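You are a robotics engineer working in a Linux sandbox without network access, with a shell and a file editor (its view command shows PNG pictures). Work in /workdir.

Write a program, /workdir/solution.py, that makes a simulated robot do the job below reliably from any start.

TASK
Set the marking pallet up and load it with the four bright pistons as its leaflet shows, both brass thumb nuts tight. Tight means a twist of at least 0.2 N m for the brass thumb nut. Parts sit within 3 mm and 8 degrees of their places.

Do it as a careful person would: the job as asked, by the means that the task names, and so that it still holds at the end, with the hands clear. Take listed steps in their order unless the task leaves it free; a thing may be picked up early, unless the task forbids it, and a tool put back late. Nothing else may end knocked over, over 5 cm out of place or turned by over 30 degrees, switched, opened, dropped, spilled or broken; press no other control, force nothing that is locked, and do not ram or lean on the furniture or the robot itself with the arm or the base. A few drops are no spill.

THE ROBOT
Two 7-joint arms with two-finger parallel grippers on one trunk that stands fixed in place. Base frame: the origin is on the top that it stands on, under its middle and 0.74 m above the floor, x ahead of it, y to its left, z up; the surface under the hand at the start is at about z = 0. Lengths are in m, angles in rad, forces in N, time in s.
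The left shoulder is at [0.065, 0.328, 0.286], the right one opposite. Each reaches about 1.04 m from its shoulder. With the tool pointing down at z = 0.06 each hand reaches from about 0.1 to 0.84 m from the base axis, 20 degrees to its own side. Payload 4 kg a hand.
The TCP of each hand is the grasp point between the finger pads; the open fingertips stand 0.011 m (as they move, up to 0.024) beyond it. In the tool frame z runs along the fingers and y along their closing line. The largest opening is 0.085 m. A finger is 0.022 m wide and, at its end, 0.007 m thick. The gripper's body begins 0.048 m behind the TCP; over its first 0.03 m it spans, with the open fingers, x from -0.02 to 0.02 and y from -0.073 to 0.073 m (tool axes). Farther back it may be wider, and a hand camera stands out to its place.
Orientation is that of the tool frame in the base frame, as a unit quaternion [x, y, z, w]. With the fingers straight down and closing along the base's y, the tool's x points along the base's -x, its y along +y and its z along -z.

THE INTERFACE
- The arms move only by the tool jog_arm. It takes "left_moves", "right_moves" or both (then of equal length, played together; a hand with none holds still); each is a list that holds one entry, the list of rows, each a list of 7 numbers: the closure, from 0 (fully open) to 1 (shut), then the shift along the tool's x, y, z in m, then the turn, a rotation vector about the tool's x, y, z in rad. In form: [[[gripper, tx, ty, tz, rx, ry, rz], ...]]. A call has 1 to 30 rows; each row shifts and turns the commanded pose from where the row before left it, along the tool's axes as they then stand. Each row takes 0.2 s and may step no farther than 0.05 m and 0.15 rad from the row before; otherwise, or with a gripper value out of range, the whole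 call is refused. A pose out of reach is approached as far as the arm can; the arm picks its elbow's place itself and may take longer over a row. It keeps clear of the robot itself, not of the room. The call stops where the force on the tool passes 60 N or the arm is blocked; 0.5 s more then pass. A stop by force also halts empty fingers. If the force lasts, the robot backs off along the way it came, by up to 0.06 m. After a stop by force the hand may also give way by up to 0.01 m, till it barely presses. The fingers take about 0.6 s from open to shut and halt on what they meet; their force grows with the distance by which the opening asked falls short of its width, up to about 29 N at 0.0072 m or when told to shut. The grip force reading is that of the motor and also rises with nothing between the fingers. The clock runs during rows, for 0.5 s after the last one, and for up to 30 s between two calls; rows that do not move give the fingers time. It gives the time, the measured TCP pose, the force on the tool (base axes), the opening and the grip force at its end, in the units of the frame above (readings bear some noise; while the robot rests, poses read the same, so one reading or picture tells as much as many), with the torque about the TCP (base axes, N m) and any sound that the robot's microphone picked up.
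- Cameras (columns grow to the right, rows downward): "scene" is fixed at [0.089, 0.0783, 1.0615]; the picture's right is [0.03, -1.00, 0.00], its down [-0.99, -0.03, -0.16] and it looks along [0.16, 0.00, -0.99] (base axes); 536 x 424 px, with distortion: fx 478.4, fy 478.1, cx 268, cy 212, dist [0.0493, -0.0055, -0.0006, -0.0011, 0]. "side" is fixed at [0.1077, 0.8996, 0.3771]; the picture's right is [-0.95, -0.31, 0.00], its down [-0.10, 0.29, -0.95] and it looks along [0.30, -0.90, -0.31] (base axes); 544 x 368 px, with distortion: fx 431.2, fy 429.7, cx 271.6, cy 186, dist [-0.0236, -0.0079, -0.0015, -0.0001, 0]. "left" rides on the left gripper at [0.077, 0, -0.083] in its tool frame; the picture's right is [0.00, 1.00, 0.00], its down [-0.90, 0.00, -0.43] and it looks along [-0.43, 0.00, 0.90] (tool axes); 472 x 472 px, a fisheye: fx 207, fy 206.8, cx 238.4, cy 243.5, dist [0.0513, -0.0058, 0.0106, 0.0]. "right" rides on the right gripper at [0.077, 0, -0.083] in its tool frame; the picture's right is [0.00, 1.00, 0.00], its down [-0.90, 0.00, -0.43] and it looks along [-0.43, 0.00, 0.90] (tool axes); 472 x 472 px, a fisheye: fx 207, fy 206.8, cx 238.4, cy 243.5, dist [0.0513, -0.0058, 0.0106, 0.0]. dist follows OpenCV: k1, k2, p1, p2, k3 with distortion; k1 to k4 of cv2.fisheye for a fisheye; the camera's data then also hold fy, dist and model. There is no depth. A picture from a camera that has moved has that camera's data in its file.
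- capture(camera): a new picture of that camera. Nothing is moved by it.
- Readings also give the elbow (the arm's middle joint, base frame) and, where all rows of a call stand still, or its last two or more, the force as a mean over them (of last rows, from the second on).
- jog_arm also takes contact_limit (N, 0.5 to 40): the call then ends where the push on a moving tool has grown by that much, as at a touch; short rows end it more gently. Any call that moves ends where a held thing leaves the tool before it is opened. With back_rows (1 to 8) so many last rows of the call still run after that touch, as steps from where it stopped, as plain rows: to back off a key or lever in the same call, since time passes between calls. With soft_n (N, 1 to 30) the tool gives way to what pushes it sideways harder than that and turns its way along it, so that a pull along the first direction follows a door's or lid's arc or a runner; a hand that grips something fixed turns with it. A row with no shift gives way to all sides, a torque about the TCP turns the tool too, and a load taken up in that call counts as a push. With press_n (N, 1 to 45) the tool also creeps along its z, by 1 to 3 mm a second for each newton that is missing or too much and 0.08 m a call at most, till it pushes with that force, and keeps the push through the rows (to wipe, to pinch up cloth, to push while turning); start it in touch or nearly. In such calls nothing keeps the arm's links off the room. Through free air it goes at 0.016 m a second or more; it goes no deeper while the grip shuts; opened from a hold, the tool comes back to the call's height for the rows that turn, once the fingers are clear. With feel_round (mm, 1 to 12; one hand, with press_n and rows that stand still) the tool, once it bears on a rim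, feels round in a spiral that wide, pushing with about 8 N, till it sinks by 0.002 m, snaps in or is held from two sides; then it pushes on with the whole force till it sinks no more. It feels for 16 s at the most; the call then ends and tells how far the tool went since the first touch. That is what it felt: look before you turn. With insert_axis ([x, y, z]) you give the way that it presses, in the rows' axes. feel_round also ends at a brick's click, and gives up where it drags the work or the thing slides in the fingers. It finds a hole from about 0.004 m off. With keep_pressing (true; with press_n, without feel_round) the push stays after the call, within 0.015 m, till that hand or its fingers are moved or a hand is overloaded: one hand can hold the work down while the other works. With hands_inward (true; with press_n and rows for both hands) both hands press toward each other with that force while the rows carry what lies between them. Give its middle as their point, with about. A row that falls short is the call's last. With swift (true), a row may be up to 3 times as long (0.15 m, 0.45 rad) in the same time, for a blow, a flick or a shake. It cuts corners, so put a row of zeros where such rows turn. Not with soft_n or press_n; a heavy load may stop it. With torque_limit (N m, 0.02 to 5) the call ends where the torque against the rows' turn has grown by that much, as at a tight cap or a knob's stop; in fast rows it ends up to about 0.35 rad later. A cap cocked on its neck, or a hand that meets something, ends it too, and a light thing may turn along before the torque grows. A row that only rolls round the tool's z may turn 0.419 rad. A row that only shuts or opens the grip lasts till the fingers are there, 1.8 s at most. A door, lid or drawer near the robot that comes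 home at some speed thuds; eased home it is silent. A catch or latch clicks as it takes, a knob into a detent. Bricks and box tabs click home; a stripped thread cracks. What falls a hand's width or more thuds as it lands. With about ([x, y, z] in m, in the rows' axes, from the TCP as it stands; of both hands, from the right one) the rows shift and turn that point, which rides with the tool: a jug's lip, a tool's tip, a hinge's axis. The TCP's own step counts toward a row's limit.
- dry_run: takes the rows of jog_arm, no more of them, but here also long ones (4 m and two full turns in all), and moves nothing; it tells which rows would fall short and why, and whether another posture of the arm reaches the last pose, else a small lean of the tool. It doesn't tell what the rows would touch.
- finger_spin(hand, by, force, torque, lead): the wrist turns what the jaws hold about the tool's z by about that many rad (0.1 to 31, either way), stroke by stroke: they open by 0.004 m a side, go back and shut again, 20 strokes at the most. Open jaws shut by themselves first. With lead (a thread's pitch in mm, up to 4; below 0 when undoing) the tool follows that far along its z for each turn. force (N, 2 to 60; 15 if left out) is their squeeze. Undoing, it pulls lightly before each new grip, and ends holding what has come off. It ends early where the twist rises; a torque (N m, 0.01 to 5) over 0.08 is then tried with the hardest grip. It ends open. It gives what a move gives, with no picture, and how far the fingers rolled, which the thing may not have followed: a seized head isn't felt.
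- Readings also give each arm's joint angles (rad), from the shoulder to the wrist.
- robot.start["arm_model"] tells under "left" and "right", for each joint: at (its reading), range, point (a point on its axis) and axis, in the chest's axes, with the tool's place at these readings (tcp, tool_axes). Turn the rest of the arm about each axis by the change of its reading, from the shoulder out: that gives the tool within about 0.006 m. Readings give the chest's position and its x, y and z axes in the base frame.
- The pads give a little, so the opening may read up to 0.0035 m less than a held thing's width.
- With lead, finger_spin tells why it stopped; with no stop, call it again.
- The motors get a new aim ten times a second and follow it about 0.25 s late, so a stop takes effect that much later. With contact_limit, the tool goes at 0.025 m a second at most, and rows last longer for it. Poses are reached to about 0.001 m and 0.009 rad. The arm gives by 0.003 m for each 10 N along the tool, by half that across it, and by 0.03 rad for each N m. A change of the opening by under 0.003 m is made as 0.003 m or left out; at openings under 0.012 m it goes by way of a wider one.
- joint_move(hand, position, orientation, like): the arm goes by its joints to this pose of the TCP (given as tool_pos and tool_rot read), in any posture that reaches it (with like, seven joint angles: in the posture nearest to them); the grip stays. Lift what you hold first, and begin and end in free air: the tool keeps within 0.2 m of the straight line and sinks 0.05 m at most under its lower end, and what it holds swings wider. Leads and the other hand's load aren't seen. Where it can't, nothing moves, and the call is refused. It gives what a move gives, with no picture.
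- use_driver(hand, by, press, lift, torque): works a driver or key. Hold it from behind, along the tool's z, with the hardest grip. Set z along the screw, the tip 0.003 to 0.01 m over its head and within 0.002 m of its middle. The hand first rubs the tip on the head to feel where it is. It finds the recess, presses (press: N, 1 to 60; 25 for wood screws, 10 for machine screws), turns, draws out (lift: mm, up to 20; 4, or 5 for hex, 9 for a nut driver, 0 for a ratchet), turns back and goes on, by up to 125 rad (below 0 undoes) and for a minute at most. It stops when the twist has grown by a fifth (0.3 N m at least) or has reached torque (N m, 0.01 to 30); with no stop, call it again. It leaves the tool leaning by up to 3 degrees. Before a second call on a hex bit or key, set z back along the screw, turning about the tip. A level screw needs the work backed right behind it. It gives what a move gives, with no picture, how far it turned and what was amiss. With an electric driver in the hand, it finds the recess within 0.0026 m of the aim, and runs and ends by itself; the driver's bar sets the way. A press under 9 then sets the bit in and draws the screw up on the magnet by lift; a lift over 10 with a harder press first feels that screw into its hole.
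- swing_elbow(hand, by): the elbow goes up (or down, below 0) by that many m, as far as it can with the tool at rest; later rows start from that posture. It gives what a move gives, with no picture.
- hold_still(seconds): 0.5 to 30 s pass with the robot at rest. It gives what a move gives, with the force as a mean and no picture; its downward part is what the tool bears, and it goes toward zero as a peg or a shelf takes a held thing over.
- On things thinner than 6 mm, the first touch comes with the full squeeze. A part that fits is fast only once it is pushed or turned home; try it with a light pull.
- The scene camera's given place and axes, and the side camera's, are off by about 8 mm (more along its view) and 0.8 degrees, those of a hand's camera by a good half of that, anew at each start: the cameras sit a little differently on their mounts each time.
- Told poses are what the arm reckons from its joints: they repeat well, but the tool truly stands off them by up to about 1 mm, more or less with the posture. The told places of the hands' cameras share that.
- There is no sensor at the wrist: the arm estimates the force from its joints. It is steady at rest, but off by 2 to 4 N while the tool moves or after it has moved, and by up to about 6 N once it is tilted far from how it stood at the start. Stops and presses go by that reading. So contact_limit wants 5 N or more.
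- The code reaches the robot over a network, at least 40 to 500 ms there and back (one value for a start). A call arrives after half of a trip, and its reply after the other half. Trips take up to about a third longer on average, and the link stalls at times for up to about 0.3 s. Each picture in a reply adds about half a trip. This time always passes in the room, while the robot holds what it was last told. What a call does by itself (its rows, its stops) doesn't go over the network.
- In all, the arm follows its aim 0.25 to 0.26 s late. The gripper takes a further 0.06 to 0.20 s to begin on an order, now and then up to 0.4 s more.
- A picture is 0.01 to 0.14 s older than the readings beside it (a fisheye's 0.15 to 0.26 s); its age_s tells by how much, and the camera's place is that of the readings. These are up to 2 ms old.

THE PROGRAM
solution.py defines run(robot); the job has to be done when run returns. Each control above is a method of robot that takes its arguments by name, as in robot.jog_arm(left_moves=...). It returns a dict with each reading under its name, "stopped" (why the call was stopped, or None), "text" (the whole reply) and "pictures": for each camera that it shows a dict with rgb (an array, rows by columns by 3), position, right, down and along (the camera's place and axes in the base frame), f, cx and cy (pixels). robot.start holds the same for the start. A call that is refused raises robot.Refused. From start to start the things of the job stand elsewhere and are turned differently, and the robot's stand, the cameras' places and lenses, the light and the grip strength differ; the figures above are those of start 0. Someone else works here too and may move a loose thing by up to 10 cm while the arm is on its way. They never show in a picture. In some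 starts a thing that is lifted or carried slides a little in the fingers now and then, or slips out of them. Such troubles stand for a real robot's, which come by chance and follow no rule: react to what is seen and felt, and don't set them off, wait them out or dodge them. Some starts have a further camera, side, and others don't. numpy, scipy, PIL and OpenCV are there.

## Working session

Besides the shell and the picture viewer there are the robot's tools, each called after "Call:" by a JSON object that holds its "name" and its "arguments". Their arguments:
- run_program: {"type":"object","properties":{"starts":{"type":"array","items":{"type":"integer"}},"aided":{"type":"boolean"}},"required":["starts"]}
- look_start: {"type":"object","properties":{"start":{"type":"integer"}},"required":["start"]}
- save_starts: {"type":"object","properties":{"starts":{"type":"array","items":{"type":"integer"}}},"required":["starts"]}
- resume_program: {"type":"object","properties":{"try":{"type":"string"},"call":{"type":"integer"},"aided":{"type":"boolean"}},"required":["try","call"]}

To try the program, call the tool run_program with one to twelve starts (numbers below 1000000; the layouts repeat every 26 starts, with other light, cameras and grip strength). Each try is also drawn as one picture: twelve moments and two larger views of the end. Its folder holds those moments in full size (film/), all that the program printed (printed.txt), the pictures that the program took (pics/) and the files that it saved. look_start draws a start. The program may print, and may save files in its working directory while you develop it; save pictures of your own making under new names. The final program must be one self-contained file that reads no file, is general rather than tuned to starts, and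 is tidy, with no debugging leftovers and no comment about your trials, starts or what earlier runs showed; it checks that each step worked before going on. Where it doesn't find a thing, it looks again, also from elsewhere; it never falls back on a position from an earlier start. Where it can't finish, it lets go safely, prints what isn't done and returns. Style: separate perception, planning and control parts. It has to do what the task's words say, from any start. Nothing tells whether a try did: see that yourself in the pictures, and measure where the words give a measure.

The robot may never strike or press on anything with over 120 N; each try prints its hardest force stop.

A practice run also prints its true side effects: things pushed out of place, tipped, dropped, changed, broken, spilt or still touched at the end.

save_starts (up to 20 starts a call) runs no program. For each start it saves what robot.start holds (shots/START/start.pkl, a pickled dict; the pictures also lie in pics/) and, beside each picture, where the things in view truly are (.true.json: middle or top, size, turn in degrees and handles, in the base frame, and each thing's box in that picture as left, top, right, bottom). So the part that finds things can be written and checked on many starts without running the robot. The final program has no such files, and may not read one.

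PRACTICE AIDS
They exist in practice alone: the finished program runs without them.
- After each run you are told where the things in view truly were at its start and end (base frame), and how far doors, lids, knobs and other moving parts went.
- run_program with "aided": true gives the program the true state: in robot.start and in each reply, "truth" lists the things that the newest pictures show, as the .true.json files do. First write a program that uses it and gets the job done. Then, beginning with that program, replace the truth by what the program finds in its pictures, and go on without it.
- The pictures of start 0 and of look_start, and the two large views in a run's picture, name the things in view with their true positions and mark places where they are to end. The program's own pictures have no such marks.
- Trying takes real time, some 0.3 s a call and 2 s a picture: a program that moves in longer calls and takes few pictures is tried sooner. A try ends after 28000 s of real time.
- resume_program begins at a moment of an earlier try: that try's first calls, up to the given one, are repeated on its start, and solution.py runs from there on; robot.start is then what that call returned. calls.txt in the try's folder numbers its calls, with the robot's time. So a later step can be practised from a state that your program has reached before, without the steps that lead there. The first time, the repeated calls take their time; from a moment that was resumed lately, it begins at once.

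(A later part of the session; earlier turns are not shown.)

```bash
cd /workdir && cat src/40_camera.py src/45_fit.py src/47_calibrate.py src/50_layout.py
```

```text
# ======================================================================================
# Perception: cameras and colours
# ======================================================================================


LAYERS = ("red", "blue", "yellow", "green", "grey", "shade", "slate", "dark", "wood", "paper")
EDGE_NOISE = 0.5


def ramp(value, low, high):
    return np.clip((value - low) / (high - low), 0, 1)


class View:
    """One picture with its camera's place and lens."""

    def __init__(self, picture, blockers):
        self.blockers, self.trust = blockers, 0.2
        self.rgb = np.asarray(picture["rgb"], np.float32)
        left, _, right = np.linalg.svd(
            np.array([picture["right"], picture["down"], picture["along"]], float).T)
        self.told = pose(picture["position"], left @ right)
        self.frame = self.told
        self.focal = np.array([picture["f"], picture.get("fy", picture["f"])], float)
        self.centre = np.array([picture["cx"], picture["cy"]], float)
        self.dist = np.zeros(5)
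        self.dist[:len(picture.get("dist", []))] = picture.get("dist", [])
        self.fisheye = picture.get("model") == "fisheye"
        self.valid = np.ones(self.rgb.shape[:2], np.float32)
        if self.fisheye:
            rows, columns = np.indices(self.valid.shape)
            radius = np.hypot(columns - self.centre[0], rows - self.centre[1])
            self.valid[radius > min(self.valid.shape) / 2 + 3] = 0
        self.layers, self.open = {}, None

    @property
    def eye(self):
        return self.frame[:3, 3]

    def lens(self, local):
        """Pixels of points that are given in the camera's axes."""
        x, y, z = np.moveaxis(local, -1, 0)
        k = self.dist
        if self.fisheye:
            radius = np.hypot(x, y) + 1e-12
            angle = np.arctan2(radius, z)
            t = angle * angle
            scale = angle * (1 + t * (k[0] + t * (k[1] + t * (k[2] + t * k[3])))) / radius
            a, b = x * scale, y * scale
        else:
            z = np.maximum(z, 1e-3)
            x, y = np.clip(x / z, -1.5, 1.5), np.clip(y / z, -1.5, 1.5)
            t = x * x + y * y
            scale = 1 + t * (k[0] + t * (k[1] + t * k[4]))
            a = x * scale + 2 * k[2] * x * y + k[3] * (t + 2 * x * x)
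            b = y * scale + k[2] * (t + 2 * y * y) + 2 * k[3] * x * y
        return np.stack([a, b], axis=-1) * self.focal + self.centre

    def project(self, points):
        return self.lens((np.asarray(points, float) - self.eye) @ self.frame[:3, :3])

    def rays(self, pixels):
        seen = (np.asarray(pixels, float) - self.centre) / self.focal
        guess = seen.copy()
        for _ in range(12):
            if self.fisheye:
                angle = norm(guess)[..., None]
                local = np.concatenate([unit(guess) * np.sin(angle), np.cos(angle)], axis=-1)
            else:
                local = unit(np.concatenate([guess, np.ones_like(guess[..., :1])], axis=-1))
            guess = guess + 0.7 * (seen - (self.lens(local) - self.centre) / self.focal)
        return local @ self.frame[:3, :3].T

    def on_level(self, pixels, height):
        """Where the rays of these pixels meet a level plane."""
        rays = self.rays(pixels)
        return self.eye + rays * ((height - self.eye[2]) / np.minimum(rays[..., 2:], -1e-3))

    def pixel_size(self, point):
        return norm(np.asarray(point) - self.eye) / self.focal[0]

    @staticmethod
    def sample(image, pixels, method=cv2.INTER_LINEAR):
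        pixels = np.asarray(pixels, np.float32)
        flat = pixels.reshape(-1, 2)
        width = min(len(flat), 4096)
        if not width:
            return np.zeros(pixels.shape[:-1] + image.shape[2:], image.dtype)
        padded = np.resize(flat, (-(-len(flat) // width), width, 2))
        values = cv2.remap(image, padded, None, method, borderMode=cv2.BORDER_CONSTANT)
        values = values.reshape((-1,) + image.shape[2:])[:len(flat)]
        return values.reshape(pixels.shape[:-1] + image.shape[2:])

    def sees(self, points):
        return self.sample(self.valid, self.project(points)) > 0.99

    def covered_by(self, solid):
        """Which pixels show a solid, with a small rim."""
        rows, columns = np.mgrid[1.5:self.valid.shape[0]:4, 1.5:self.valid.shape[1]:4]
        hit = solid.entry(self.eye, self.eye + self.rays(np.stack([columns, rows], axis=-1))) < 2
        hit = cv2.resize(hit.astype(np.float32), self.valid.shape[::-1])
        return (cv2.dilate(hit, np.ones((5, 5))) > 0.1).astype(np.float32)

    def unblocked(self):
        """Which pixels show the room and not the robot."""
        if self.open is None:
            self.open = self.valid * (1 - self.covered_by(self.blockers.grown(3 * MM)))
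        return self.open

    def layer(self, name):
        """How much each pixel looks like a colour; shade and slate only count as differences."""
        if not self.layers:
            red, green, blue = np.moveaxis(np.log(cv2.GaussianBlur(self.rgb, (0, 0), 0.6) + 4), -1, 0)
            warm, gold, light = red - green, green - blue, np.maximum(np.maximum(red, green), blue)
            grey = ramp(np.abs(warm + gold), 0.34, 0.16) * ramp(np.abs(warm), 0.22, 0.1)
            wood = ramp(warm, 0.06, 0.11) * ramp(warm, 0.4, 0.3) * ramp(gold, 0.08, 0.14) * ramp(gold, 0.5, 0.4)
            lit = (wood > 0.9) & (self.valid > 0)
            light -= np.percentile(light[lit], 75) if lit.any() else light.mean()
            self.layers = {
                "red": ramp(warm, 0.35, 0.75) * ramp(gold - warm, 0.1, -0.1),
                "blue": ramp(-warm - gold, 0.3, 0.7) * ramp(gold, -0.05, -0.2),
                "yellow": ramp(gold, 0.45, 0.85) * ramp(gold - warm, 0.1, 0.3) * ramp(warm, -0.2, -0.05),
                "green": ramp(np.minimum(-warm, gold), 0.12, 0.32),
                "grey": grey * ramp(light, -0.75, -0.45),
                "shade": -1.2 * light,
                "slate": 0.6 * grey - light,
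                "dark": grey * ramp(light, -0.2, -0.5),
                "wood": wood * ramp(light, -0.75, -0.5),
                "paper": ramp(warm, 0.13, 0.08) * ramp(np.abs(gold), 0.3, 0.22) * ramp(light, -0.1, 0.15),
            }
        return self.layers[name].astype(np.float32, copy=False)
CREASE, ANY_EDGE = -2, -1


@dataclass
class Edges:
    """Edges of a model as found in one picture."""

    points: np.ndarray
    slopes: np.ndarray
    offsets: np.ndarray
    found: np.ndarray
    weights: np.ndarray

    def jacobian(self, anchor):
        """Pixels that each edge moves per shift along and turn about the anchor's axes."""
        lever = np.cross(self.points - anchor[:3, 3], self.slopes)
        return np.hstack([self.slopes @ anchor[:3, :3], lever @ anchor[:3, :3]])

    def hits(self):
        return self.found * np.exp(-0.5 * (self.offsets / 0.9) ** 2)

    def support(self):
        return np.sum(self.hits() * self.weights) / (self.weights.sum() + 1)


def visible_edges(view, model, frame, blockers):
    """The model's edge points in sight, their normals, and which colour layer falls across each."""
    eye = apply(inverse(frame), view.eye)
    points, tangents = (np.concatenate(p) for p in zip(model.creases, model.solid.flanks(eye, model.spacing)))
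    normals = unit(np.cross(tangents, points - eye))
    probe = 1.5 * normals * (norm(points - eye) / view.focal[0])[:, None]
    layers = np.full(len(points), CREASE)
    for colour, solid in model.paints[::-1]:
        if colour:
            on_it = np.abs(solid.distance(points)) < 0.05 * MM
            behind, ahead = (np.isfinite(solid.entry(eye, points + s * probe)) for s in (-1, 1))
            outline = on_it & (behind != ahead)
            normals[outline & ahead] *= -1
            layers[outline] = LAYERS.index(colour)
    for mark in model.marks:
        facing = unit(eye - mark.points) @ mark.normal > 0.3
        outward = np.cross(mark.tangents, mark.normal)[facing] * mark.sign
        across = unit(np.cross(mark.tangents, mark.points - eye))[facing]
        across *= np.sign(np.sum(across * outward, axis=1))[:, None]
        points, normals = np.vstack([points, mark.points[facing]]), np.vstack([normals, across])
        layers = np.append(layers, np.full(len(across), LAYERS.index(mark.layer) if mark.layer else ANY_EDGE))
    free = model.solid.grown(-0.02 * MM).entry(eye, points) > 1
    points, normals, layers = apply(frame, points[free]), normals[free] @ frame[:3, :3].T, layers[free]
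    size = view.pixel_size(points)[:, None]
    free = view.sees(points)
    for side in (-1.5, 1.5):
        free &= blockers.entry(view.eye, points + side * size * normals) > 1
    return points[free], normals[free], layers[free]


def find_edges(view, model, frame, blockers, reach):
    """Searches across each of the model's edges, as far as reach pixels, for the real one.

    An edge with the wrong colour behind it counts less but still counts, for gloss and shade hide colours.
    """
    points, normals, layers = visible_edges(view, model, frame, blockers)
    if not len(points):
        return Edges(points, normals, *np.zeros((3, 0)))
    pixels = view.project(points)
    along = unit(view.project(points + 1e-5 * np.cross(normals, unit(points - view.eye))) - pixels)
    across = along[:, ::-1] * [1, -1]
    scale = np.sum((view.project(points + 1e-5 * normals) - pixels) * across, axis=1) / 1e-5
    across *= np.sign(scale)[:, None]
    steps = np.arange(-math.ceil(reach * 3) - 4, math.ceil(reach * 3) + 5) / 3
    track = pixels[:, None] + steps[:, None] * across[:, None]
    colour = sum(view.sample(view.rgb, track + s * along[:, None], cv2.INTER_CUBIC) for s in (-0.7, 0.7))
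    contrast = norm(colour[:, 5:-1] - colour[:, 1:-5]) / 2
    gate = np.full(contrast.shape, 1.0)
    for index in set(layers[layers >= 0]):
        level = view.sample(view.layer(LAYERS[index]), track[layers == index])
        gate[layers == index] = np.clip((level[:, :-6] - level[:, 6:]) / 0.25, 0.3, 1)
    steps = steps[3:-3]
    left, peak, right = contrast[:, :-2], contrast[:, 1:-1], contrast[:, 2:]
    strength = np.where((peak >= left) & (peak > right), peak * gate[:, 1:-1], 0)
    best = np.argmax(np.sqrt(strength) * np.exp(-0.5 * (steps[1:-1] / reach) ** 2), axis=1)
    left, peak, right, strength, gate = (v[np.arange(len(best)), best]
                                         for v in (left, peak, right, strength, gate[:, 1:-1]))
    offsets = steps[best + 1] + np.clip((left - right) / (left - 2 * peak + right - 1e-6), -1, 1) / 6
    found = ramp(strength, 5, 17) * (0.65 + 0.35 * gate)
    return Edges(points, normals * np.abs(scale)[:, None], offsets, found, np.where(layers == CREASE, 0.35, 1))


def robust_step(jacobian, offsets, weights, spread, pull, scale):
    """The step that best explains the offsets, against a prior that pulls it back to -pull."""
    step = np.zeros(len(spread))
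    for width in (2 * scale, scale, scale, scale):
        share = weights / (1 + ((offsets - jacobian @ step) / width) ** 2) ** 2 / EDGE_NOISE ** 2
        information = (jacobian.T * share) @ jacobian + np.diag(spread ** -2.0)
        step = np.linalg.solve(information, jacobian.T @ (share * offsets) - pull / spread ** 2)
    return step


def twist(step):
    return pose(step[:3], rotation(step[3:]))


@dataclass
class Fit:
    """A pose found from edges; for each picture, the share that agree and how many were in sight."""

    frame: np.ndarray
    supports: list
    counts: list

    @property
    def support(self):
        return np.dot(self.supports, self.counts) / (sum(self.counts) + 1e-9)


def fit_edges(model, frame, sights, spread, reaches=(3, 2, 1.5, 1.5), axes=None):
    """Moves a model till its edges lie on those of some pictures, given with what blocks them.

    spread is the prior's standard deviation (mm and degrees) along and about the given axes; each
    round searches as many pixels as its reach, and with no round the pose is only judged.
    """
    spread = np.concatenate([np.array(spread[:3]) * MM, np.radians(spread[3:])]) + 1e-7
    anchor = pose(apply(frame, model.middle), np.eye(3) if axes is None else axes)
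    total = np.zeros(6)
    edges = [] if reaches else [find_edges(view, model, frame, blockers, 1.5) for view, blockers in sights]
    for reach in reaches:
        edges = [find_edges(view, model, frame, blockers, reach) for view, blockers in sights]
        weights = np.concatenate([e.found * e.weights for e in edges])
        step = robust_step(np.vstack([e.jacobian(anchor) for e in edges]),
                           np.concatenate([e.offsets for e in edges]), weights, spread, total, reach / 2)
        frame = anchor @ twist(step) @ inverse(anchor) @ frame
        for e in edges:
            e.offsets -= e.jacobian(anchor) @ step
        anchor[:3, 3] = apply(frame, model.middle)
        total += step
    return Fit(frame, [e.support() for e in edges], [e.weights.sum() for e in edges])
def calibrate(sights, pallet):
    """Finds how a hand's camera truly sits on its mount, and the pallet's pose with it."""
    spread = np.array([0.03, 0.03, 0.02 * MM, 0.001, 0.001, 0.1] + [0.005] * 3 + [0.015] * 3)
    mount, total = np.eye(4), np.zeros(12)
    for reach in (14, 10, 7, 4, 3, 2, 1.5, 1.5):
        edges = [find_edges(view, PALLET, pallet, blockers, reach) for view, blockers in sights]
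        rows = [np.hstack([e.jacobian(pallet), -e.jacobian(view.frame)])
                for e, (view, _) in zip(edges, sights)]
        step = robust_step(np.vstack(rows), np.concatenate([e.offsets for e in edges]),
                           np.concatenate([e.found * e.weights for e in edges]), spread, total, reach / 2)
        pallet, mount, total = pallet @ twist(step[:6]), mount @ twist(step[6:]), total + step
        for view, _ in sights:
            view.frame = view.told @ mount
    return mount, Fit(pallet, [e.support() for e in edges], [e.weights.sum() for e in edges])
# ======================================================================================
# Perception: the bench, the pallet, the kit board and the leaflets
# ======================================================================================

CELL = 0.005
GRID_X, GRID_Y = np.arange(-0.25, 0.95, CELL), np.arange(-0.9, 1.3, CELL)


def plan_of(views, layer, height):
    """A colour layer as seen from above at one height, and how well each cell was seen."""
    cells = np.stack(np.broadcast_arrays(GRID_X[:, None], GRID_Y, height), axis=-1)
    total, weight = np.zeros((2,) + cells.shape[:2], np.float32)
    for view in views:
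        pixels = view.project(cells)
        drop = unit(view.eye - cells)[..., 2]
        share = view.sample(view.unblocked(), pixels) * ramp(drop, 0.1, 0.6) * view.trust
        share *= (2 * MM / np.maximum(view.pixel_size(cells), MM)) ** 2
        total += share * view.sample(view.layer(layer), pixels)
        weight += share
    return total / (weight + 1e-6), weight > 0.03


def stamp(probes, yaws):
    """How well a pattern of (plan, points, weight) probes matches at each cell, and at which yaw."""
    best = np.full((len(GRID_X), len(GRID_Y)), -np.inf, np.float32)
    best_yaw, rim = np.zeros_like(best), 64
    padded = [np.pad(plan * np.float32(weight / len(points)), rim) for plan, points, weight in probes]
    for yaw in yaws:
        score = np.zeros_like(best)
        for plan, (_, points, _) in zip(padded, probes):
            for i, j in np.round(points @ turn(Z, yaw)[:2, :2].T / CELL).astype(int) + rim:
                score += plan[i:i + score.shape[0], j:j + score.shape[1]]
        best_yaw[score > best] = yaw
        best = np.maximum(best, score)
    return best, best_yaw


def peak_of(score, yaws, height):
    i, j = np.unravel_index(np.argmax(score), score.shape)
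    return score[i, j], flat_pose(GRID_X[i], GRID_Y[j], height, float(yaws[i, j]))


def signed_plan(views, layer, height):
    """1 where the colour is, -1 where it is not, and 0 where nothing was seen."""
    plan, seen = plan_of(views, layer, height)
    return (2 * plan - 1) * seen


def rectangle(half_x, half_y, spacing):
    corners = np.array([(half_x, half_y), (-half_x, half_y), (-half_x, -half_y), (half_x, -half_y)])
    return np.vstack([line(a, b, spacing)[0] for a, b in zip(corners, np.roll(corners, 1, axis=0))])


def levelled(frame):
    """A pose of the pallet, laid flat on the bench."""
    return flat_pose(*frame[:2, 3], PALLET_TOP, yaw_of(frame))


def find_pallet(view):
    """Looks for the pallet's coloured rings and its outline in one picture."""
    probes = [(signed_plan([view], "grey", PALLET_TOP), rectangle(0.095, 0.09, 0.06), 0.25),
              (signed_plan([view], "grey", PALLET_TOP), rectangle(0.118, 0.112, 0.06), -0.15)]
    for colour, seats in SEATS.items():
        rings = [circle(0.0155, np.array([x, y, 0]) * MM, Z, 1)[0][::2, :2] for x, y in seats]
        probes.append((plan_of([view], colour, PALLET_TOP)[0], np.vstack(rings), 0.5))
    _, frame = peak_of(*stamp(probes, np.radians(np.arange(0, 180, 4))), PALLET_TOP)
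    return fit_pallet([(view, view.blockers)], frame)


def fit_pallet(sights, frame):
    """Fits the pallet both ways round; only its socket tells them apart."""
    twins = [frame, frame @ flat_pose(0, 0, 0, np.pi)]
    fits = [fit_edges(PALLET, twin, sights, (10, 10, 8, 1, 1, 5), (6, 4, 3, 2, 1.5)) for twin in twins]
    socket = Model(PALLET.paints[1:2])
    return max(fits, key=lambda fit: fit.support + 0.3 * fit_edges(
        socket, fit.frame, sights, (1, 1, 0, 0, 0, 0), (2,)).support)


def find_kit(views, pallet):
    plan = signed_plan(views, "paper", KIT_TOP)
    cells = np.stack(np.broadcast_arrays(GRID_X[:, None], GRID_Y, 0.01), axis=-1)
    plan[PALLET.solid[:1].moved(pallet).distance(cells) < 0.005] = -1
    probes = [(plan, rectangle(0.088, 0.135, 0.04), 0.4), (plan, rectangle(0.04, 0.08, 0.06), 0.2),
              (plan, rectangle(0.108, 0.155, 0.04), -0.4)]
    score, frame = peak_of(*stamp(probes, np.radians(np.arange(0, 180, 3))), KIT_TOP)
    sights = [(view, view.blockers) for view in views if view.trust == 1]
    if score < 0.45:
        return None
    return fit_edges(KIT, frame, sights, (8, 8, 0, 0, 0, 3), (5, 3, 2)).frame if sights else frame


def find_leaflets(views):
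    """The leaflets stand at the bench's far side, leaning back, and face the robot."""
    probes = []
    for up in (0.012, 0.08, 0.15, 0.22, 0.29):
        x, _, z = apply(LEAFLET_SLOPE, up * Z)
        plan = signed_plan(views, "paper", z)
        probes += [(plan, np.array([(x, -0.2), (x, 0.2)]), 0.05), (plan, np.array([(x, -0.222), (x, 0.222)]), -0.05)]
    across = np.linspace(-0.2, 0.2, 9)
    for up, weight in ((0.008, 0.2), (-0.012, -0.2), (0.304, 0.05), (0.325, -0.05)):
        x, _, z = apply(LEAFLET_SLOPE, up * Z)
        probes.append((signed_plan(views, "paper", z), np.stack(np.broadcast_arrays(x, across), -1), weight))
    score, yaws = stamp(probes, np.radians(np.arange(-24, 25, 2)))
    score[GRID_X < 0.35] = 0
    sights, leaflets = [(view, view.blockers) for view in views if view.trust == 1], []
    while len(leaflets) < 2:
        match, frame = peak_of(score, yaws, 0.0)
        if match < 0.42:
            break
        if sights:
            frame = fit_edges(LEAFLET, frame, sights, (8, 8, 0, 0, 0, 2), (5, 3, 2)).frame
        leaflets.append(frame)
        score[:, np.abs(GRID_Y - frame[1, 3]) < 0.42] = 0
    return leaflets


def find_bench_end(views, beyond):
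    """The y of the bench's left end: the longest line past a given y where the wood gives out."""
    wood, seen = plan_of(views, "wood", 0.0)
    step = (wood[:, :-4] - wood[:, 4:]) * (seen[:, :-4] & seen[:, 4:])
    score = ndimage.uniform_filter1d(step.sum(axis=0), 3) * (GRID_Y[2:-2] > beyond)
    return GRID_Y[2:-2][np.argmax(score)] if score.max() * CELL > 0.1 else None
```

```bash
cd /workdir && cat src/55_detect.py src/56_ground.py src/58_scene.py
```

```text
# ======================================================================================
# Perception: the loose parts
# ======================================================================================

STEADY, LEANING = (6, 6, 0.6, 0.7, 0.7, 10), (6, 6, 6, 9, 9, 9)
DOUBTFUL, LIKELY, SURE, CERTAIN = 0.35, 0.5, 0.65, 0.8
STAMP, SLACK = 30, 7


@dataclass(eq=False)
class Part:
    """A part as last seen; since is the first picture that can show it lying like this."""

    kind: Kind
    frame: np.ndarray
    spread: tuple
    score: float = 0.0
    since: int = 0
    grain: float = 1.0
    goal: np.ndarray = None

    @property
    def middle(self):
        return apply(self.frame, self.kind.model.middle)

    @property
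    def trusted(self):
        """A fallen part has so many ways to match that it counts only when seen from near."""
        fallen = tilt_of(self.frame) > 0.7
        return self.goal is not None or self.score > SURE and (self.grain < 1.2 * MM or not fallen)

    @property
    def solid(self):
        return self.kind.model.solid.moved(self.frame)


def resting_turns(kind, tilts):
    """The ways in which a kind can lie at the given tilts, as far as its outline tells them apart."""
    yaws = np.radians(np.arange(0, 360, 15))
    rolls = [0.0] if kind.is_round else np.radians(np.arange(0, 360 / kind.symmetry, 45))
    turns = []
    for tilt in tilts:
        if tilt % 180:
            turns += [turn(Z, yaws) @ turn(X, math.radians(tilt)) @ turn(Z, roll) for roll in rolls]
        else:
            own = yaws[:1] if kind.is_round else yaws[:len(yaws) // kind.symmetry]
            turns.append(turn(Z, own) @ turn(X, math.radians(tilt)))
    return np.concatenate(turns)


def resting_poses(kind, tilts, view, ray, level):
    """Poses in which a kind rests on the given level with its coloured middle on a ray."""
    turns = resting_turns(kind, tilts)
    heights = level - (turns[:, 2] @ kind.model.hull.T).min(axis=1)
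    in_hole = (turns[:, 2, 2] > 0.999) & (heights > level + MM) & (level > 0)
    turns = np.concatenate([turns, turns[in_hole]])
    heights = np.concatenate([heights, np.full(in_hole.sum(), level)])
    middles = turns @ kind.model.middle
    points = view.eye + ray * ((heights + middles[:, 2] - view.eye[2]) / ray[2])[:, None]
    return pose(points - middles, turns)


def match_outlines(view, model, frames, blockers, lookalikes):
    """Slides the outline of each pose over the model's colour; gives scores and shifted poses."""
    middles = apply(frames, [model.middle])[:, 0]
    along, reach = unit(middles[0] - view.eye), np.median(norm(middles - view.eye))
    across = swing(-Z, along)[:, :2].T
    cell = model.blob_radius / (STAMP / 2 - 3.5)
    steps = (np.arange(STAMP + 2 * SLACK) - (STAMP - 1) / 2 - SLACK) * cell
    cells = view.eye + reach * along + steps[:, None, None] * across[1] + steps[:, None] * across[0]
    known = view.sees(cells) & (blockers.entry(view.eye, cells) > 1)
    known &= np.isinf(lookalikes.entry(view.eye, cells))
    member = view.sample(view.layer(model.colour), view.project(cells)) * known
    rays = apply(frames, model.blob.hull().reshape(-1, 3)) - view.eye
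    corners = (rays @ across.T) * (reach / cell / (rays @ along))[..., None] + (STAMP - 1) / 2
    stamps = np.zeros((len(frames), 2, STAMP, STAMP), np.uint8)
    for (inside, band), pieces in zip(stamps, np.round(corners * 16).astype(np.int32).reshape(len(frames), -1, 32, 2)):
        for points in pieces:
            middle = points.mean(axis=0)
            points = points - 7 * unit(points - middle)
            cv2.fillConvexPoly(inside, cv2.convexHull(points.astype(np.int32)), 1, cv2.LINE_8, 4)
        band[:] = cv2.dilate(inside, np.ones((5, 5), np.uint8)) - inside
    stamps = stamps.reshape(-1, STAMP * STAMP).astype(np.float32)
    windows = np.lib.stride_tricks.sliding_window_view(np.float32([member, known]), (STAMP, STAMP), (1, 2))
    coloured, seen = np.moveaxis((stamps @ windows.reshape(-1, STAMP * STAMP).T).reshape(len(stamps), 2, -1), 1, 0)
    share = coloured / np.maximum(seen, 0.75 * stamps.sum(axis=1)[:, None] + 1)
    scores = share[0::2] - share[1::2]
    rows, columns = np.divmod(scores.argmax(axis=1), 2 * SLACK + 1)
    rays = along * reach + cell * np.stack([columns - SLACK, rows - SLACK], axis=-1) @ across
    found = view.eye + rays * ((middles[:, 2] - view.eye[2]) / rays[:, 2])[:, None]
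    return scores.max(axis=1), shifted(frames, found - middles)


def best_outlines(kind, scores, frames, count):
    """The best matching poses that differ from each other."""
    chosen = []
    for i in np.argsort(-scores)[:60]:
        if len(chosen) == count or scores[i] < max(0.35, scores.max() - 0.2):
            break
        turns = [kind.mismatch(frames[i], other, kind.is_round)[1] for _, other in chosen]
        heights = [abs(frames[i, 2, 3] - other[2, 3]) for _, other in chosen]
        if all(angle > 0.35 or height > 8 * MM for angle, height in zip(turns, heights)):
            chosen.append((scores[i], frames[i]))
    return chosen


def crown_share(kind, frame, view, blockers):
    """How much of a piston's crown, round its bowl, is evenly light."""
    points = apply(frame, circle(0.38 * kind.width, kind.model.middle, Z, 4 * MM)[0])
    clear = view.sees(points) & (blockers.entry(view.eye, points) > 1)
    return (view.sample(view.layer("grey"), view.project(points[clear])).sum() + 1) / (clear.sum() + 1)


def bore_angle(kind, frame, sights):
    """The turn about a piston's axis that lays its pin bore on the darkest spot of its side."""
    mark = kind.model.marks[-1]
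    centre = mark.points.mean(axis=0)
    rim = (mark.points - centre)[np.abs(mark.points - centre)[:, 2] < 4 * MM]
    inside, beside = centre + np.vstack([0.6 * rim, 0.25 * rim]), centre + rim * [1.45, 1, 1]
    angles = np.radians(np.arange(0, 360, 2.0))
    turned_frames = frame @ pose(matrix=turn(Z, angles))
    evidence = np.zeros(len(angles))
    for view, blockers in sights:
        points = [apply(turned_frames, p) for p in (inside, beside)]
        dark, light = (view.sample(view.layer("shade"), view.project(p)).mean(axis=1) for p in points)
        middles = points[0].mean(axis=1)
        facing = np.sum(unit(view.eye - middles) * turned_frames[:, :3, 1], axis=1)
        clear = (view.sees(points[1]) & (blockers.entry(view.eye, points[1]) > 1)).all(axis=1)
        size = np.clip(facing * 5 * MM / view.pixel_size(middles) - 0.5, 0, 3)
        evidence += clear * size * (np.minimum(dark - light, 1.2) - 0.25)
    evidence = ndimage.gaussian_filter1d(evidence.reshape(2, -1).sum(axis=0), 1.5, mode="wrap")
    return wrap(angles[np.argmax(evidence)], np.pi), evidence.max()
class Ground:
    """Where the bench has been seen bare, and where something unknown stands on it."""

    PITCH, LEVELS = 0.01, np.array([0.004, 0.025, 0.05, 0.08])

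    def __init__(self):
        x, y = np.arange(-0.04, 0.75, self.PITCH), np.arange(-0.6, 1.15, self.PITCH)
        self.cells = np.stack(np.meshgrid(x, y, self.LEVELS, indexing="ij"), axis=-1)
        self.spots = self.cells[:, :, 0] * [1, 1, 0]
        self.bare = np.zeros(self.cells.shape[:3], bool)
        self.filled = np.zeros(self.cells.shape[:3], int)
        self.searched = np.zeros(self.cells.shape[:2], bool)

    def note(self, view, known):
        """Wood frees all that lies before it; anything else that isn't known may fill it."""
        explained = view.covered_by(known.grown(4 * MM))
        wood = cv2.blur(view.layer("wood"), (3, 3))
        pixels = view.project(self.cells)
        usable = (view.sample(view.unblocked(), pixels) > 0.99) & (view.pixel_size(self.cells) < 2.6 * MM)
        usable &= unit(view.eye - self.cells)[..., 2] > 0.35
        self.bare |= usable & (view.sample(wood, pixels) > 0.5)
        self.filled += usable & (view.sample(np.maximum(wood, explained), pixels) < 0.2)
        near = usable[..., 1] & (view.pixel_size(self.spots) < 1.9 * MM)
        near[near] = known.entry(view.eye, self.cells[..., 1, :][near]) > 0.9
        self.searched |= near

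    def clutter(self, bench_end, known):
        """Upright blocks round the things that were seen but are none of the known ones."""
        solid = (self.filled > 0) & ~self.bare
        foot = solid[..., 0] & (self.spots[..., 1] < bench_end - 0.03) & (self.spots[..., 0] > 0.02)
        foot[foot] = known.distance(self.cells[..., 0, :][foot]) > 0.02
        foot = ndimage.binary_opening(foot, np.ones((2, 2)))
        heights = np.append(0, self.LEVELS + 0.02)[np.cumprod(solid, axis=-1).sum(axis=-1)] * foot
        blocks = []
        for i, j in np.unique(np.argwhere(foot) // 4, axis=0) * 4:
            tile = np.s_[i:i + 4, j:j + 4]
            points = self.spots[tile][foot[tile]]
            low, high = points.min(axis=0) - self.PITCH / 2, points.max(axis=0) + self.PITCH / 2
            high[2] = np.percentile(heights[tile][foot[tile]], 75)
            blocks.append(piece((low + high) / 2, (high - low) / 2))
        return joined(blocks)

    def bare_spots(self):
        return self.spots[ndimage.binary_erosion(self.bare[..., 0], iterations=3)]

    def next_search(self, wanted, near):
        """The middle of the best patch that is wanted and not yet searched; it then counts as searched."""
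        unseen = ndimage.gaussian_filter((wanted & ~self.searched).astype(float), 0.06 / self.PITCH)
        if unseen.max() < 0.05:
            return None
        worth = unseen * np.exp(-norm(self.spots - near) / 0.15) * (unseen >= 0.05)
        spot = self.spots[np.unravel_index(np.argmax(worth), worth.shape)]
        self.searched |= norm(self.spots - spot) < 0.08
        return spot
class Scene:
    """What is known of the bench, kept up to date from the hands' pictures."""

    def __init__(self):
        self.views, self.parts, self.leaflets = [], [], []
        self.pallet = self.kit = self.bench_end = self.changed = None
        self.clutter, self.ground = Solid(), Ground()

    def read_layout(self, views):
        """Finds the things that stay where they are; what a picture doesn't show is kept."""
        if self.pallet is None:
            fits = [find_pallet(view) for view in views]
            fit = max(fits, key=lambda f: f.support * min(1, f.counts[0] / 400))
            if fit.support < 0.6 or fit.counts[0] < 300:
                return
            self.pallet = levelled(fit.frame)
        kit = find_kit(views, self.pallet)
        self.kit = self.kit if kit is None else kit
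        self.leaflets = find_leaflets(views) or self.leaflets
        beyond = (self.pallet if self.kit is None else self.kit)[1, 3] + 0.08
        self.bench_end = find_bench_end(views, beyond) or self.bench_end or beyond

    def middle(self):
        """The middle of the work place."""
        return np.mean([frame[:3, 3] for frame in (self.pallet, self.kit) if frame is not None], axis=0)

    def expect_change(self, point):
        """Notes that things near a point may no longer lie as they were seen."""
        self.changed = np.array(point) * [1, 1, 0]

    def furniture(self):
        solid = joined(LEAFLET.solid.moved(frame) for frame in self.leaflets)
        for model, frame in ((PALLET, self.pallet), (KIT, self.kit)):
            solid += Solid() if frame is None else model.solid.moved(frame)
        return solid

    def room(self):
        """The bench top, the wall behind the leaflets, and the space past the bench's end behind the arm."""
        wall = min([frame[0, 3] for frame in self.leaflets], default=0.55) / MM + 190
        return (block((-1500, 1500), (-2000, 2000), (-200, 0)) + block((wall, 1500), (-2000, 2000), (0, 2000))
                + block((-900, 50), (self.bench_end / MM, 2000), (0, 2000)) + self.stands())

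    def stands(self):
        return joined(LEAFLET_STAND.moved(frame) for frame in self.leaflets)

    def obstacles(self, but=None):
        return self.room() + self.furniture() + self.clutter + self.solids(but)

    def solids(self, but=None):
        return joined(part.solid for part in self.parts if part is not but)

    def sight(self, view, but=None):
        """A picture with all that may hide something in it."""
        return view, view.blockers + self.furniture().grown(-0.7 * MM) + self.solids(but).grown(-0.3 * MM)

    def level_under(self, view, ray):
        """The height of the board or bench top on which a thing along this ray would stand."""
        levels = [0.0]
        for model, frame in ((PALLET, self.pallet), (KIT, self.kit)):
            if frame is not None:
                point = view.eye + ray * (frame[2, 3] + 0.02 - view.eye[2]) / ray[2]
                edge = np.min(model.blob.half[0, :2] - np.abs(apply(inverse(frame), point)[:2]))
                levels = [frame[2, 3]] + levels * int(edge < 0.03) if edge > -0.015 else levels
        return levels

    def loose(self, kind):
        return [part for part in self.parts if part.kind is kind and part.goal is None]

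    def missing(self, kind):
        return sum(part.kind is kind and part.trusted for part in self.parts) < len(kind.goals)

    def open_goals(self, kind):
        return [goal for goal in kind.goals if all(part.goal is not goal for part in self.parts)]

    def next_kind(self):
        """The kind of the leaflet's first step that is still to do."""
        return next((kind for kind in STEPS if self.open_goals(kind)), None)

    def claim_goal(self, part):
        """Counts a part as seated if it is seen in one of its open places; a nut has to be tightened too."""
        for goal in self.open_goals(part.kind):
            distance, angle = part.kind.mismatch(part.frame, self.pallet @ goal)
            if part.score > LIKELY and distance < 0.0025 and angle < 0.12 and part.kind is not NUT:
                part.goal = goal

    def strays(self):
        """Loose parts that lie on the pallet."""
        plate = PALLET.solid[:1].moved(self.pallet)
        return [part for part in self.parts if part.goal is None and part.score > LIKELY
                and plate.distance(part.middle * [1, 1, 0] + 0.01 * Z) < 0.002]

    def witnesses(self, part, view):
        """The sharpest earlier pictures that show a place from other sides than this one does."""
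        point, chosen = part.middle, [view]
        earlier = [v for v in self.views[part.since:] if v is not view and v.pixel_size(point) < 2.2 * MM]
        for other in sorted(earlier[-40:], key=lambda v: v.pixel_size(point)):
            if (all(unit(point - other.eye) @ unit(point - v.eye) < 0.97 for v in chosen)
                    and other.sees(point) and other.blockers.entry(other.eye, point) > 1):
                chosen.append(other)
        return chosen[1:3]

    def refine(self, part, view, known=None, reaches=(4, 3, 2, 1.5)):
        """A part fitted to a picture, and to earlier ones as far as they agree."""
        kind, model = part.kind, part.kind.model
        sights = [self.sight(v, known) for v in [view] + self.witnesses(part, view)]
        frame = part.frame
        fit = fit_edges(model, frame, sights[:1], part.spread, reaches)
        if fit.supports[0] > 0.35 and len(sights) > 1:
            joint = fit_edges(model, fit.frame if part.spread is STEADY else frame, sights, part.spread, reaches)
            if joint.supports[0] > fit.supports[0] - 0.08:
                fit = joint
        if part.spread is STEADY:
            middle = apply(fit.frame, model.middle)
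            fit.frame = turned(fit.frame, swing(fit.frame[:3, 2], frame[:3, 2]), middle)
            fit.frame[2, 3] = frame[2, 3]
        elif fit.supports[0] > 0.35:
            fit = self.rested(model, fit, sights[:len(fit.supports)])
        agreeing = sum(max(0, support - 0.4) for support in fit.supports[1:])
        score = fit.supports[0] + 0.15 * agreeing + 0.03 * (part.spread is STEADY)
        if kind in PISTONS:
            score *= ramp(crown_share(kind, fit.frame, *sights[0]), 0.55, 0.9)
            sights = [sight for sight, support in zip(sights, fit.supports) if support > 0.4] or sights[:1]
            fit.frame = fit.frame @ flat_pose(0, 0, 0, bore_angle(kind, fit.frame, sights)[0])
        return Part(kind, fit.frame, part.spread, score, part.since, view.pixel_size(part.middle))

    def rested(self, model, fit, sights):
        """A fit slid along the line of sight till it touches what lies under it, if the pictures agree."""
        view = sights[0][0]
        ray = unit(apply(fit.frame, model.middle) - view.eye)
        lowest = apply(fit.frame, model.hull)[:, 2].min()
        drop = min((level - lowest for level in self.level_under(view, ray)), key=abs)
        again = fit_edges(model, shifted(fit.frame, ray * drop / ray[2]), sights, (3, 3, 0.2, 1.5, 1.5, 5), (2, 1.5))
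        return again if again.support > fit.support - 0.04 else fit

    def seats_near(self, kind, view, ray):
        """The open places of a kind that lie along a ray."""
        frames = [self.pallet @ goal for goal in self.open_goals(kind)]
        return [frame for frame in frames
                if norm(np.cross(apply(frame, kind.model.middle) - view.eye, ray)) < kind.model.blob_radius]

    def identify(self, view, ray, colour, known=None):
        """The part of this colour that best explains what is seen along a ray, if any does."""
        _, blockers = self.sight(view, known)
        lookalikes = self.lookalikes(colour, known)
        kinds = [kind for kind in STEPS if kind.model.colour == colour and self.open_goals(kind)]
        best = None
        for fallen in (False, True):
            for kind in kinds:
                tilts = kind.falls if fallen else (0,) + kind.leans
                if not tilts:
                    continue
                frames = np.concatenate([resting_poses(kind, tilts, view, ray, level)
                                         for level in self.level_under(view, ray)])
                guesses = best_outlines(kind, *match_outlines(view, kind.model, frames, blockers, lookalikes), 4)
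                if kind is self.next_kind() and not fallen:
                    guesses += [(SURE, frame) for frame in self.seats_near(kind, view, ray)]
                for outline, frame in guesses:
                    spread = STEADY if abs(frame[2, 2]) > 0.999 else LEANING
                    part = self.refine(Part(kind, frame, spread, since=known.since if known else 0), view, known)
                    part.score = 0.75 * part.score + 0.25 * outline - 0.03 * fallen
                    best = part if best is None or part.score > best.score else best
            if best and best.score > CERTAIN:
                break
        return best if best and best.score > LIKELY else None

    def lookalikes(self, colour, but=None):
        """Known things that show the same colour."""
        solid = joined(part.solid for part in self.parts if part is not but and part.kind.model.colour == colour)
        if colour in SEATS:
            solid += joined(rod(41, (0, 1), x, y) for x, y in SEATS[colour]).moved(self.pallet)
        return solid

    def unexplained(self, view, colour):
        """Rays through the middles of the patches of a colour that nothing known accounts for."""
        mask = (view.layer(colour) * view.unblocked() > 0.5).astype(np.uint8)
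        rays = view.rays(np.stack([columns, rows], axis=-1))
        spots = view.eye + rays * (-view.eye[2] / np.minimum(rays[:, 2:], -0.3))
        keep = (rays[:, 2] < -0.3) & (spots[:, 1] < self.bench_end + 0.06) & (np.abs(spots[:, 0] - 0.3) < 0.5)
        hiding = self.lookalikes(colour) + self.stands()
        hiding += self.furniture() if colour == "grey" else Solid()
        hiding += PALLET.solid.moved(self.pallet)[2:] if colour == "dark" else Solid()
        keep[keep] = np.isinf(hiding.grown(2 * MM).entry(view.eye, spots[keep]))
        mask[rows[~keep], columns[~keep]] = 0
        _, _, stats, centres = cv2.connectedComponentsWithStats(mask)
        radii = [kind.model.blob_radius for kind in STEPS if kind.model.colour == colour]
        found = []
        for area, ray in zip(stats[1:, cv2.CC_STAT_AREA], view.rays(centres[1:])):
            grain = view.pixel_size(view.eye + ray * (0.02 - view.eye[2]) / ray[2])
            if grain < 2.4 * MM and 0.4 * min(radii) < grain * math.sqrt(area) < 2.6 * max(radii):
                found.append(ray)
        return found

    def in_sight(self, view, part):
        _, blockers = self.sight(view, part)
        points = apply(part.frame, part.kind.model.blob.grown(-MM).hull().reshape(-1, 3))
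        points = points[points[:, 2] >= np.median(points[:, 2]) - MM]
        clear = view.sample(view.unblocked(), view.project(points)) > 0.99
        return np.mean(clear & (blockers.entry(view.eye, points) > 1)) > 0.75

    def update(self, view, focus=None):
        """Checks the loose parts in a new picture, the one in focus afresh, and looks for missing ones."""
        self.views.append(view)
        for part in [p for p in self.parts if p.goal is None]:
            grain = view.pixel_size(part.middle)
            if part is focus or (grain < max(MM, 0.8 * part.grain) and self.in_sight(view, part)):
                self.recheck(part, view, part is focus)
        for colour in dict.fromkeys(kind.model.colour for kind in STEPS if self.missing(kind)):
            for ray in self.unexplained(view, colour):
                part = self.identify(view, ray, colour)
                if part and self.solids().distance(part.middle) > 2 * MM:
                    self.parts.append(part)
                    self.claim_goal(part)
        self.ground.note(view, self.furniture() + self.stands() + self.solids())
        self.clutter = self.ground.clutter(self.bench_end, self.furniture() + self.stands() + self.solids())

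    def recheck(self, part, view, in_focus):
        """A part that a passing picture doesn't confirm is doubted at first, and forgotten the next time."""
        seen = self.refine(part, view, part)
        if seen.score < CERTAIN or seen.spread is LEANING:
            fresh = self.identify(view, unit(part.middle - view.eye), part.kind.model.colour, part)
            seen = fresh if fresh and fresh.score > seen.score else seen
        if seen.score > LIKELY:
            vars(part).update(vars(seen))
            self.claim_goal(part)
        elif part.score > SURE and not in_focus:
            part.score = SURE
        else:
            self.parts.remove(part)

    def check_seated(self, views):
        """Forgets the seated parts that these pictures should show and don't."""
        for part in [p for p in self.parts if p.goal is not None]:
            supports = [self.find_seated(view, part.kind, part.frame, part).score
                        for view in views if self.in_sight(view, part)]
            if max(supports, default=1.0) < DOUBTFUL:
                self.parts.remove(part)

    def fit_loaded_pallet(self, view, frame, reaches):
        seated = joined(part.solid for part in self.parts if part.goal is not None)
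        loose = joined(part.solid for part in self.parts if part.goal is None)
        blockers = view.blockers + (loose + seated.moved(frame @ inverse(self.pallet))).grown(0.5 * MM)
        return fit_edges(PALLET, frame, [(view, blockers)], (4, 4, 0.4, 0.1, 0.1, 2), reaches)

    def follow_pallet(self, view):
        """Fits the pallet in a new picture, and tells whether it was found.

        Small differences are mostly the arm's own errors and count only in part.
        """
        fit = self.fit_loaded_pallet(view, self.pallet, (3, 2, 1.5, 1.5))
        if fit.counts[0] < 60:
            return True
        if fit.support < SURE:
            anew = levelled(find_pallet(view).frame)
            anew = anew @ flat_pose(0, 0, 0, np.pi * (anew[:, 0] @ self.pallet[:, 0] < 0))
            fits = [self.fit_loaded_pallet(view, frame, (6, 4, 3, 2, 1.5)) for frame in (self.pallet, anew)]
            fit = max([fit] + [f for f in fits if f.counts[0] > 60], key=lambda f: f.support)
        if fit.support < SURE:
            return False
        distance, _ = gap(fit.frame, self.pallet)
        moved = distance > MM and fit.support > max(0.75, self.fit_loaded_pallet(view, self.pallet, ()).support + 0.15)
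        self.set_pallet(between(self.pallet, fit.frame, 1.0 if moved else 0.4 * min(1, MM / distance)))
        return True

    def set_pallet(self, frame):
        frame = levelled(frame)
        for part in self.parts:
            if part.goal is not None:
                part.frame = frame @ inverse(self.pallet) @ part.frame
        self.pallet = frame

    def find_held(self, view, kind, tool, hold):
        """Where a held part sits in the tool's axes; it may have slid down or swung between the pads."""
        sights, best = [(view, view.blockers)], None
        pivot = apply(hold, np.mean(kind.face[1:]) * MM * Z)
        axes = swing(tool[:3, 2], -Z) @ tool[:3, :3]
        for swung, slid in itertools.product((0, -7, 7, -16, 16, -28, 28), (0, 4, 9)):
            guess = tool @ turned(hold, turn(Y, math.radians(swung)), pivot)
            spread = (0.35, 0.5, 1.5, 0.3, 3 if swung else 0.7, 1.5)
            fit = fit_edges(kind.model, shifted(guess, -slid * MM * Z), sights, spread, (4, 3, 2, 1.5), axes)
            if best is None or fit.support > max(best.support + 0.05, 0.7):
                best = fit
            if best.support > (CERTAIN if swung or slid else LIKELY):
                break
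        return Fit(inverse(tool) @ best.frame, best.supports, best.counts)

    def find_seated(self, view, kind, frame, known=None):
        """A part at the pose in which it was put down."""
        fit = fit_edges(kind.model, frame, [self.sight(view, known)], (0.6, 0.6, 0.4, 0.3, 0.3, 3), (3, 2, 1.5))
        return Part(kind, fit.frame, STEADY, fit.support, len(self.views), view.pixel_size(frame[:3, 3]))

    def tab_hole(self, view, point):
        """Where the hole in the tab of the seated spigot next to a point now is."""
        spigots = [p for p in self.parts if p.kind in SPIGOTS and p.goal is not None]
        part = min(spigots, key=lambda p: norm(p.middle - point))
        seat = self.pallet @ part.goal
        seat = part.kind.twin(seat, part.frame, True)
        fit = fit_edges(part.kind.model, seat, [self.sight(view, part)], (0.3, 0.3, 0.2, 0.1, 0.1, 4), (4, 3, 2, 1.5))
        if fit.support > LIKELY:
            part.frame = fit.frame
        return apply(part.frame, np.array(TAB_HOLE) * MM)
```

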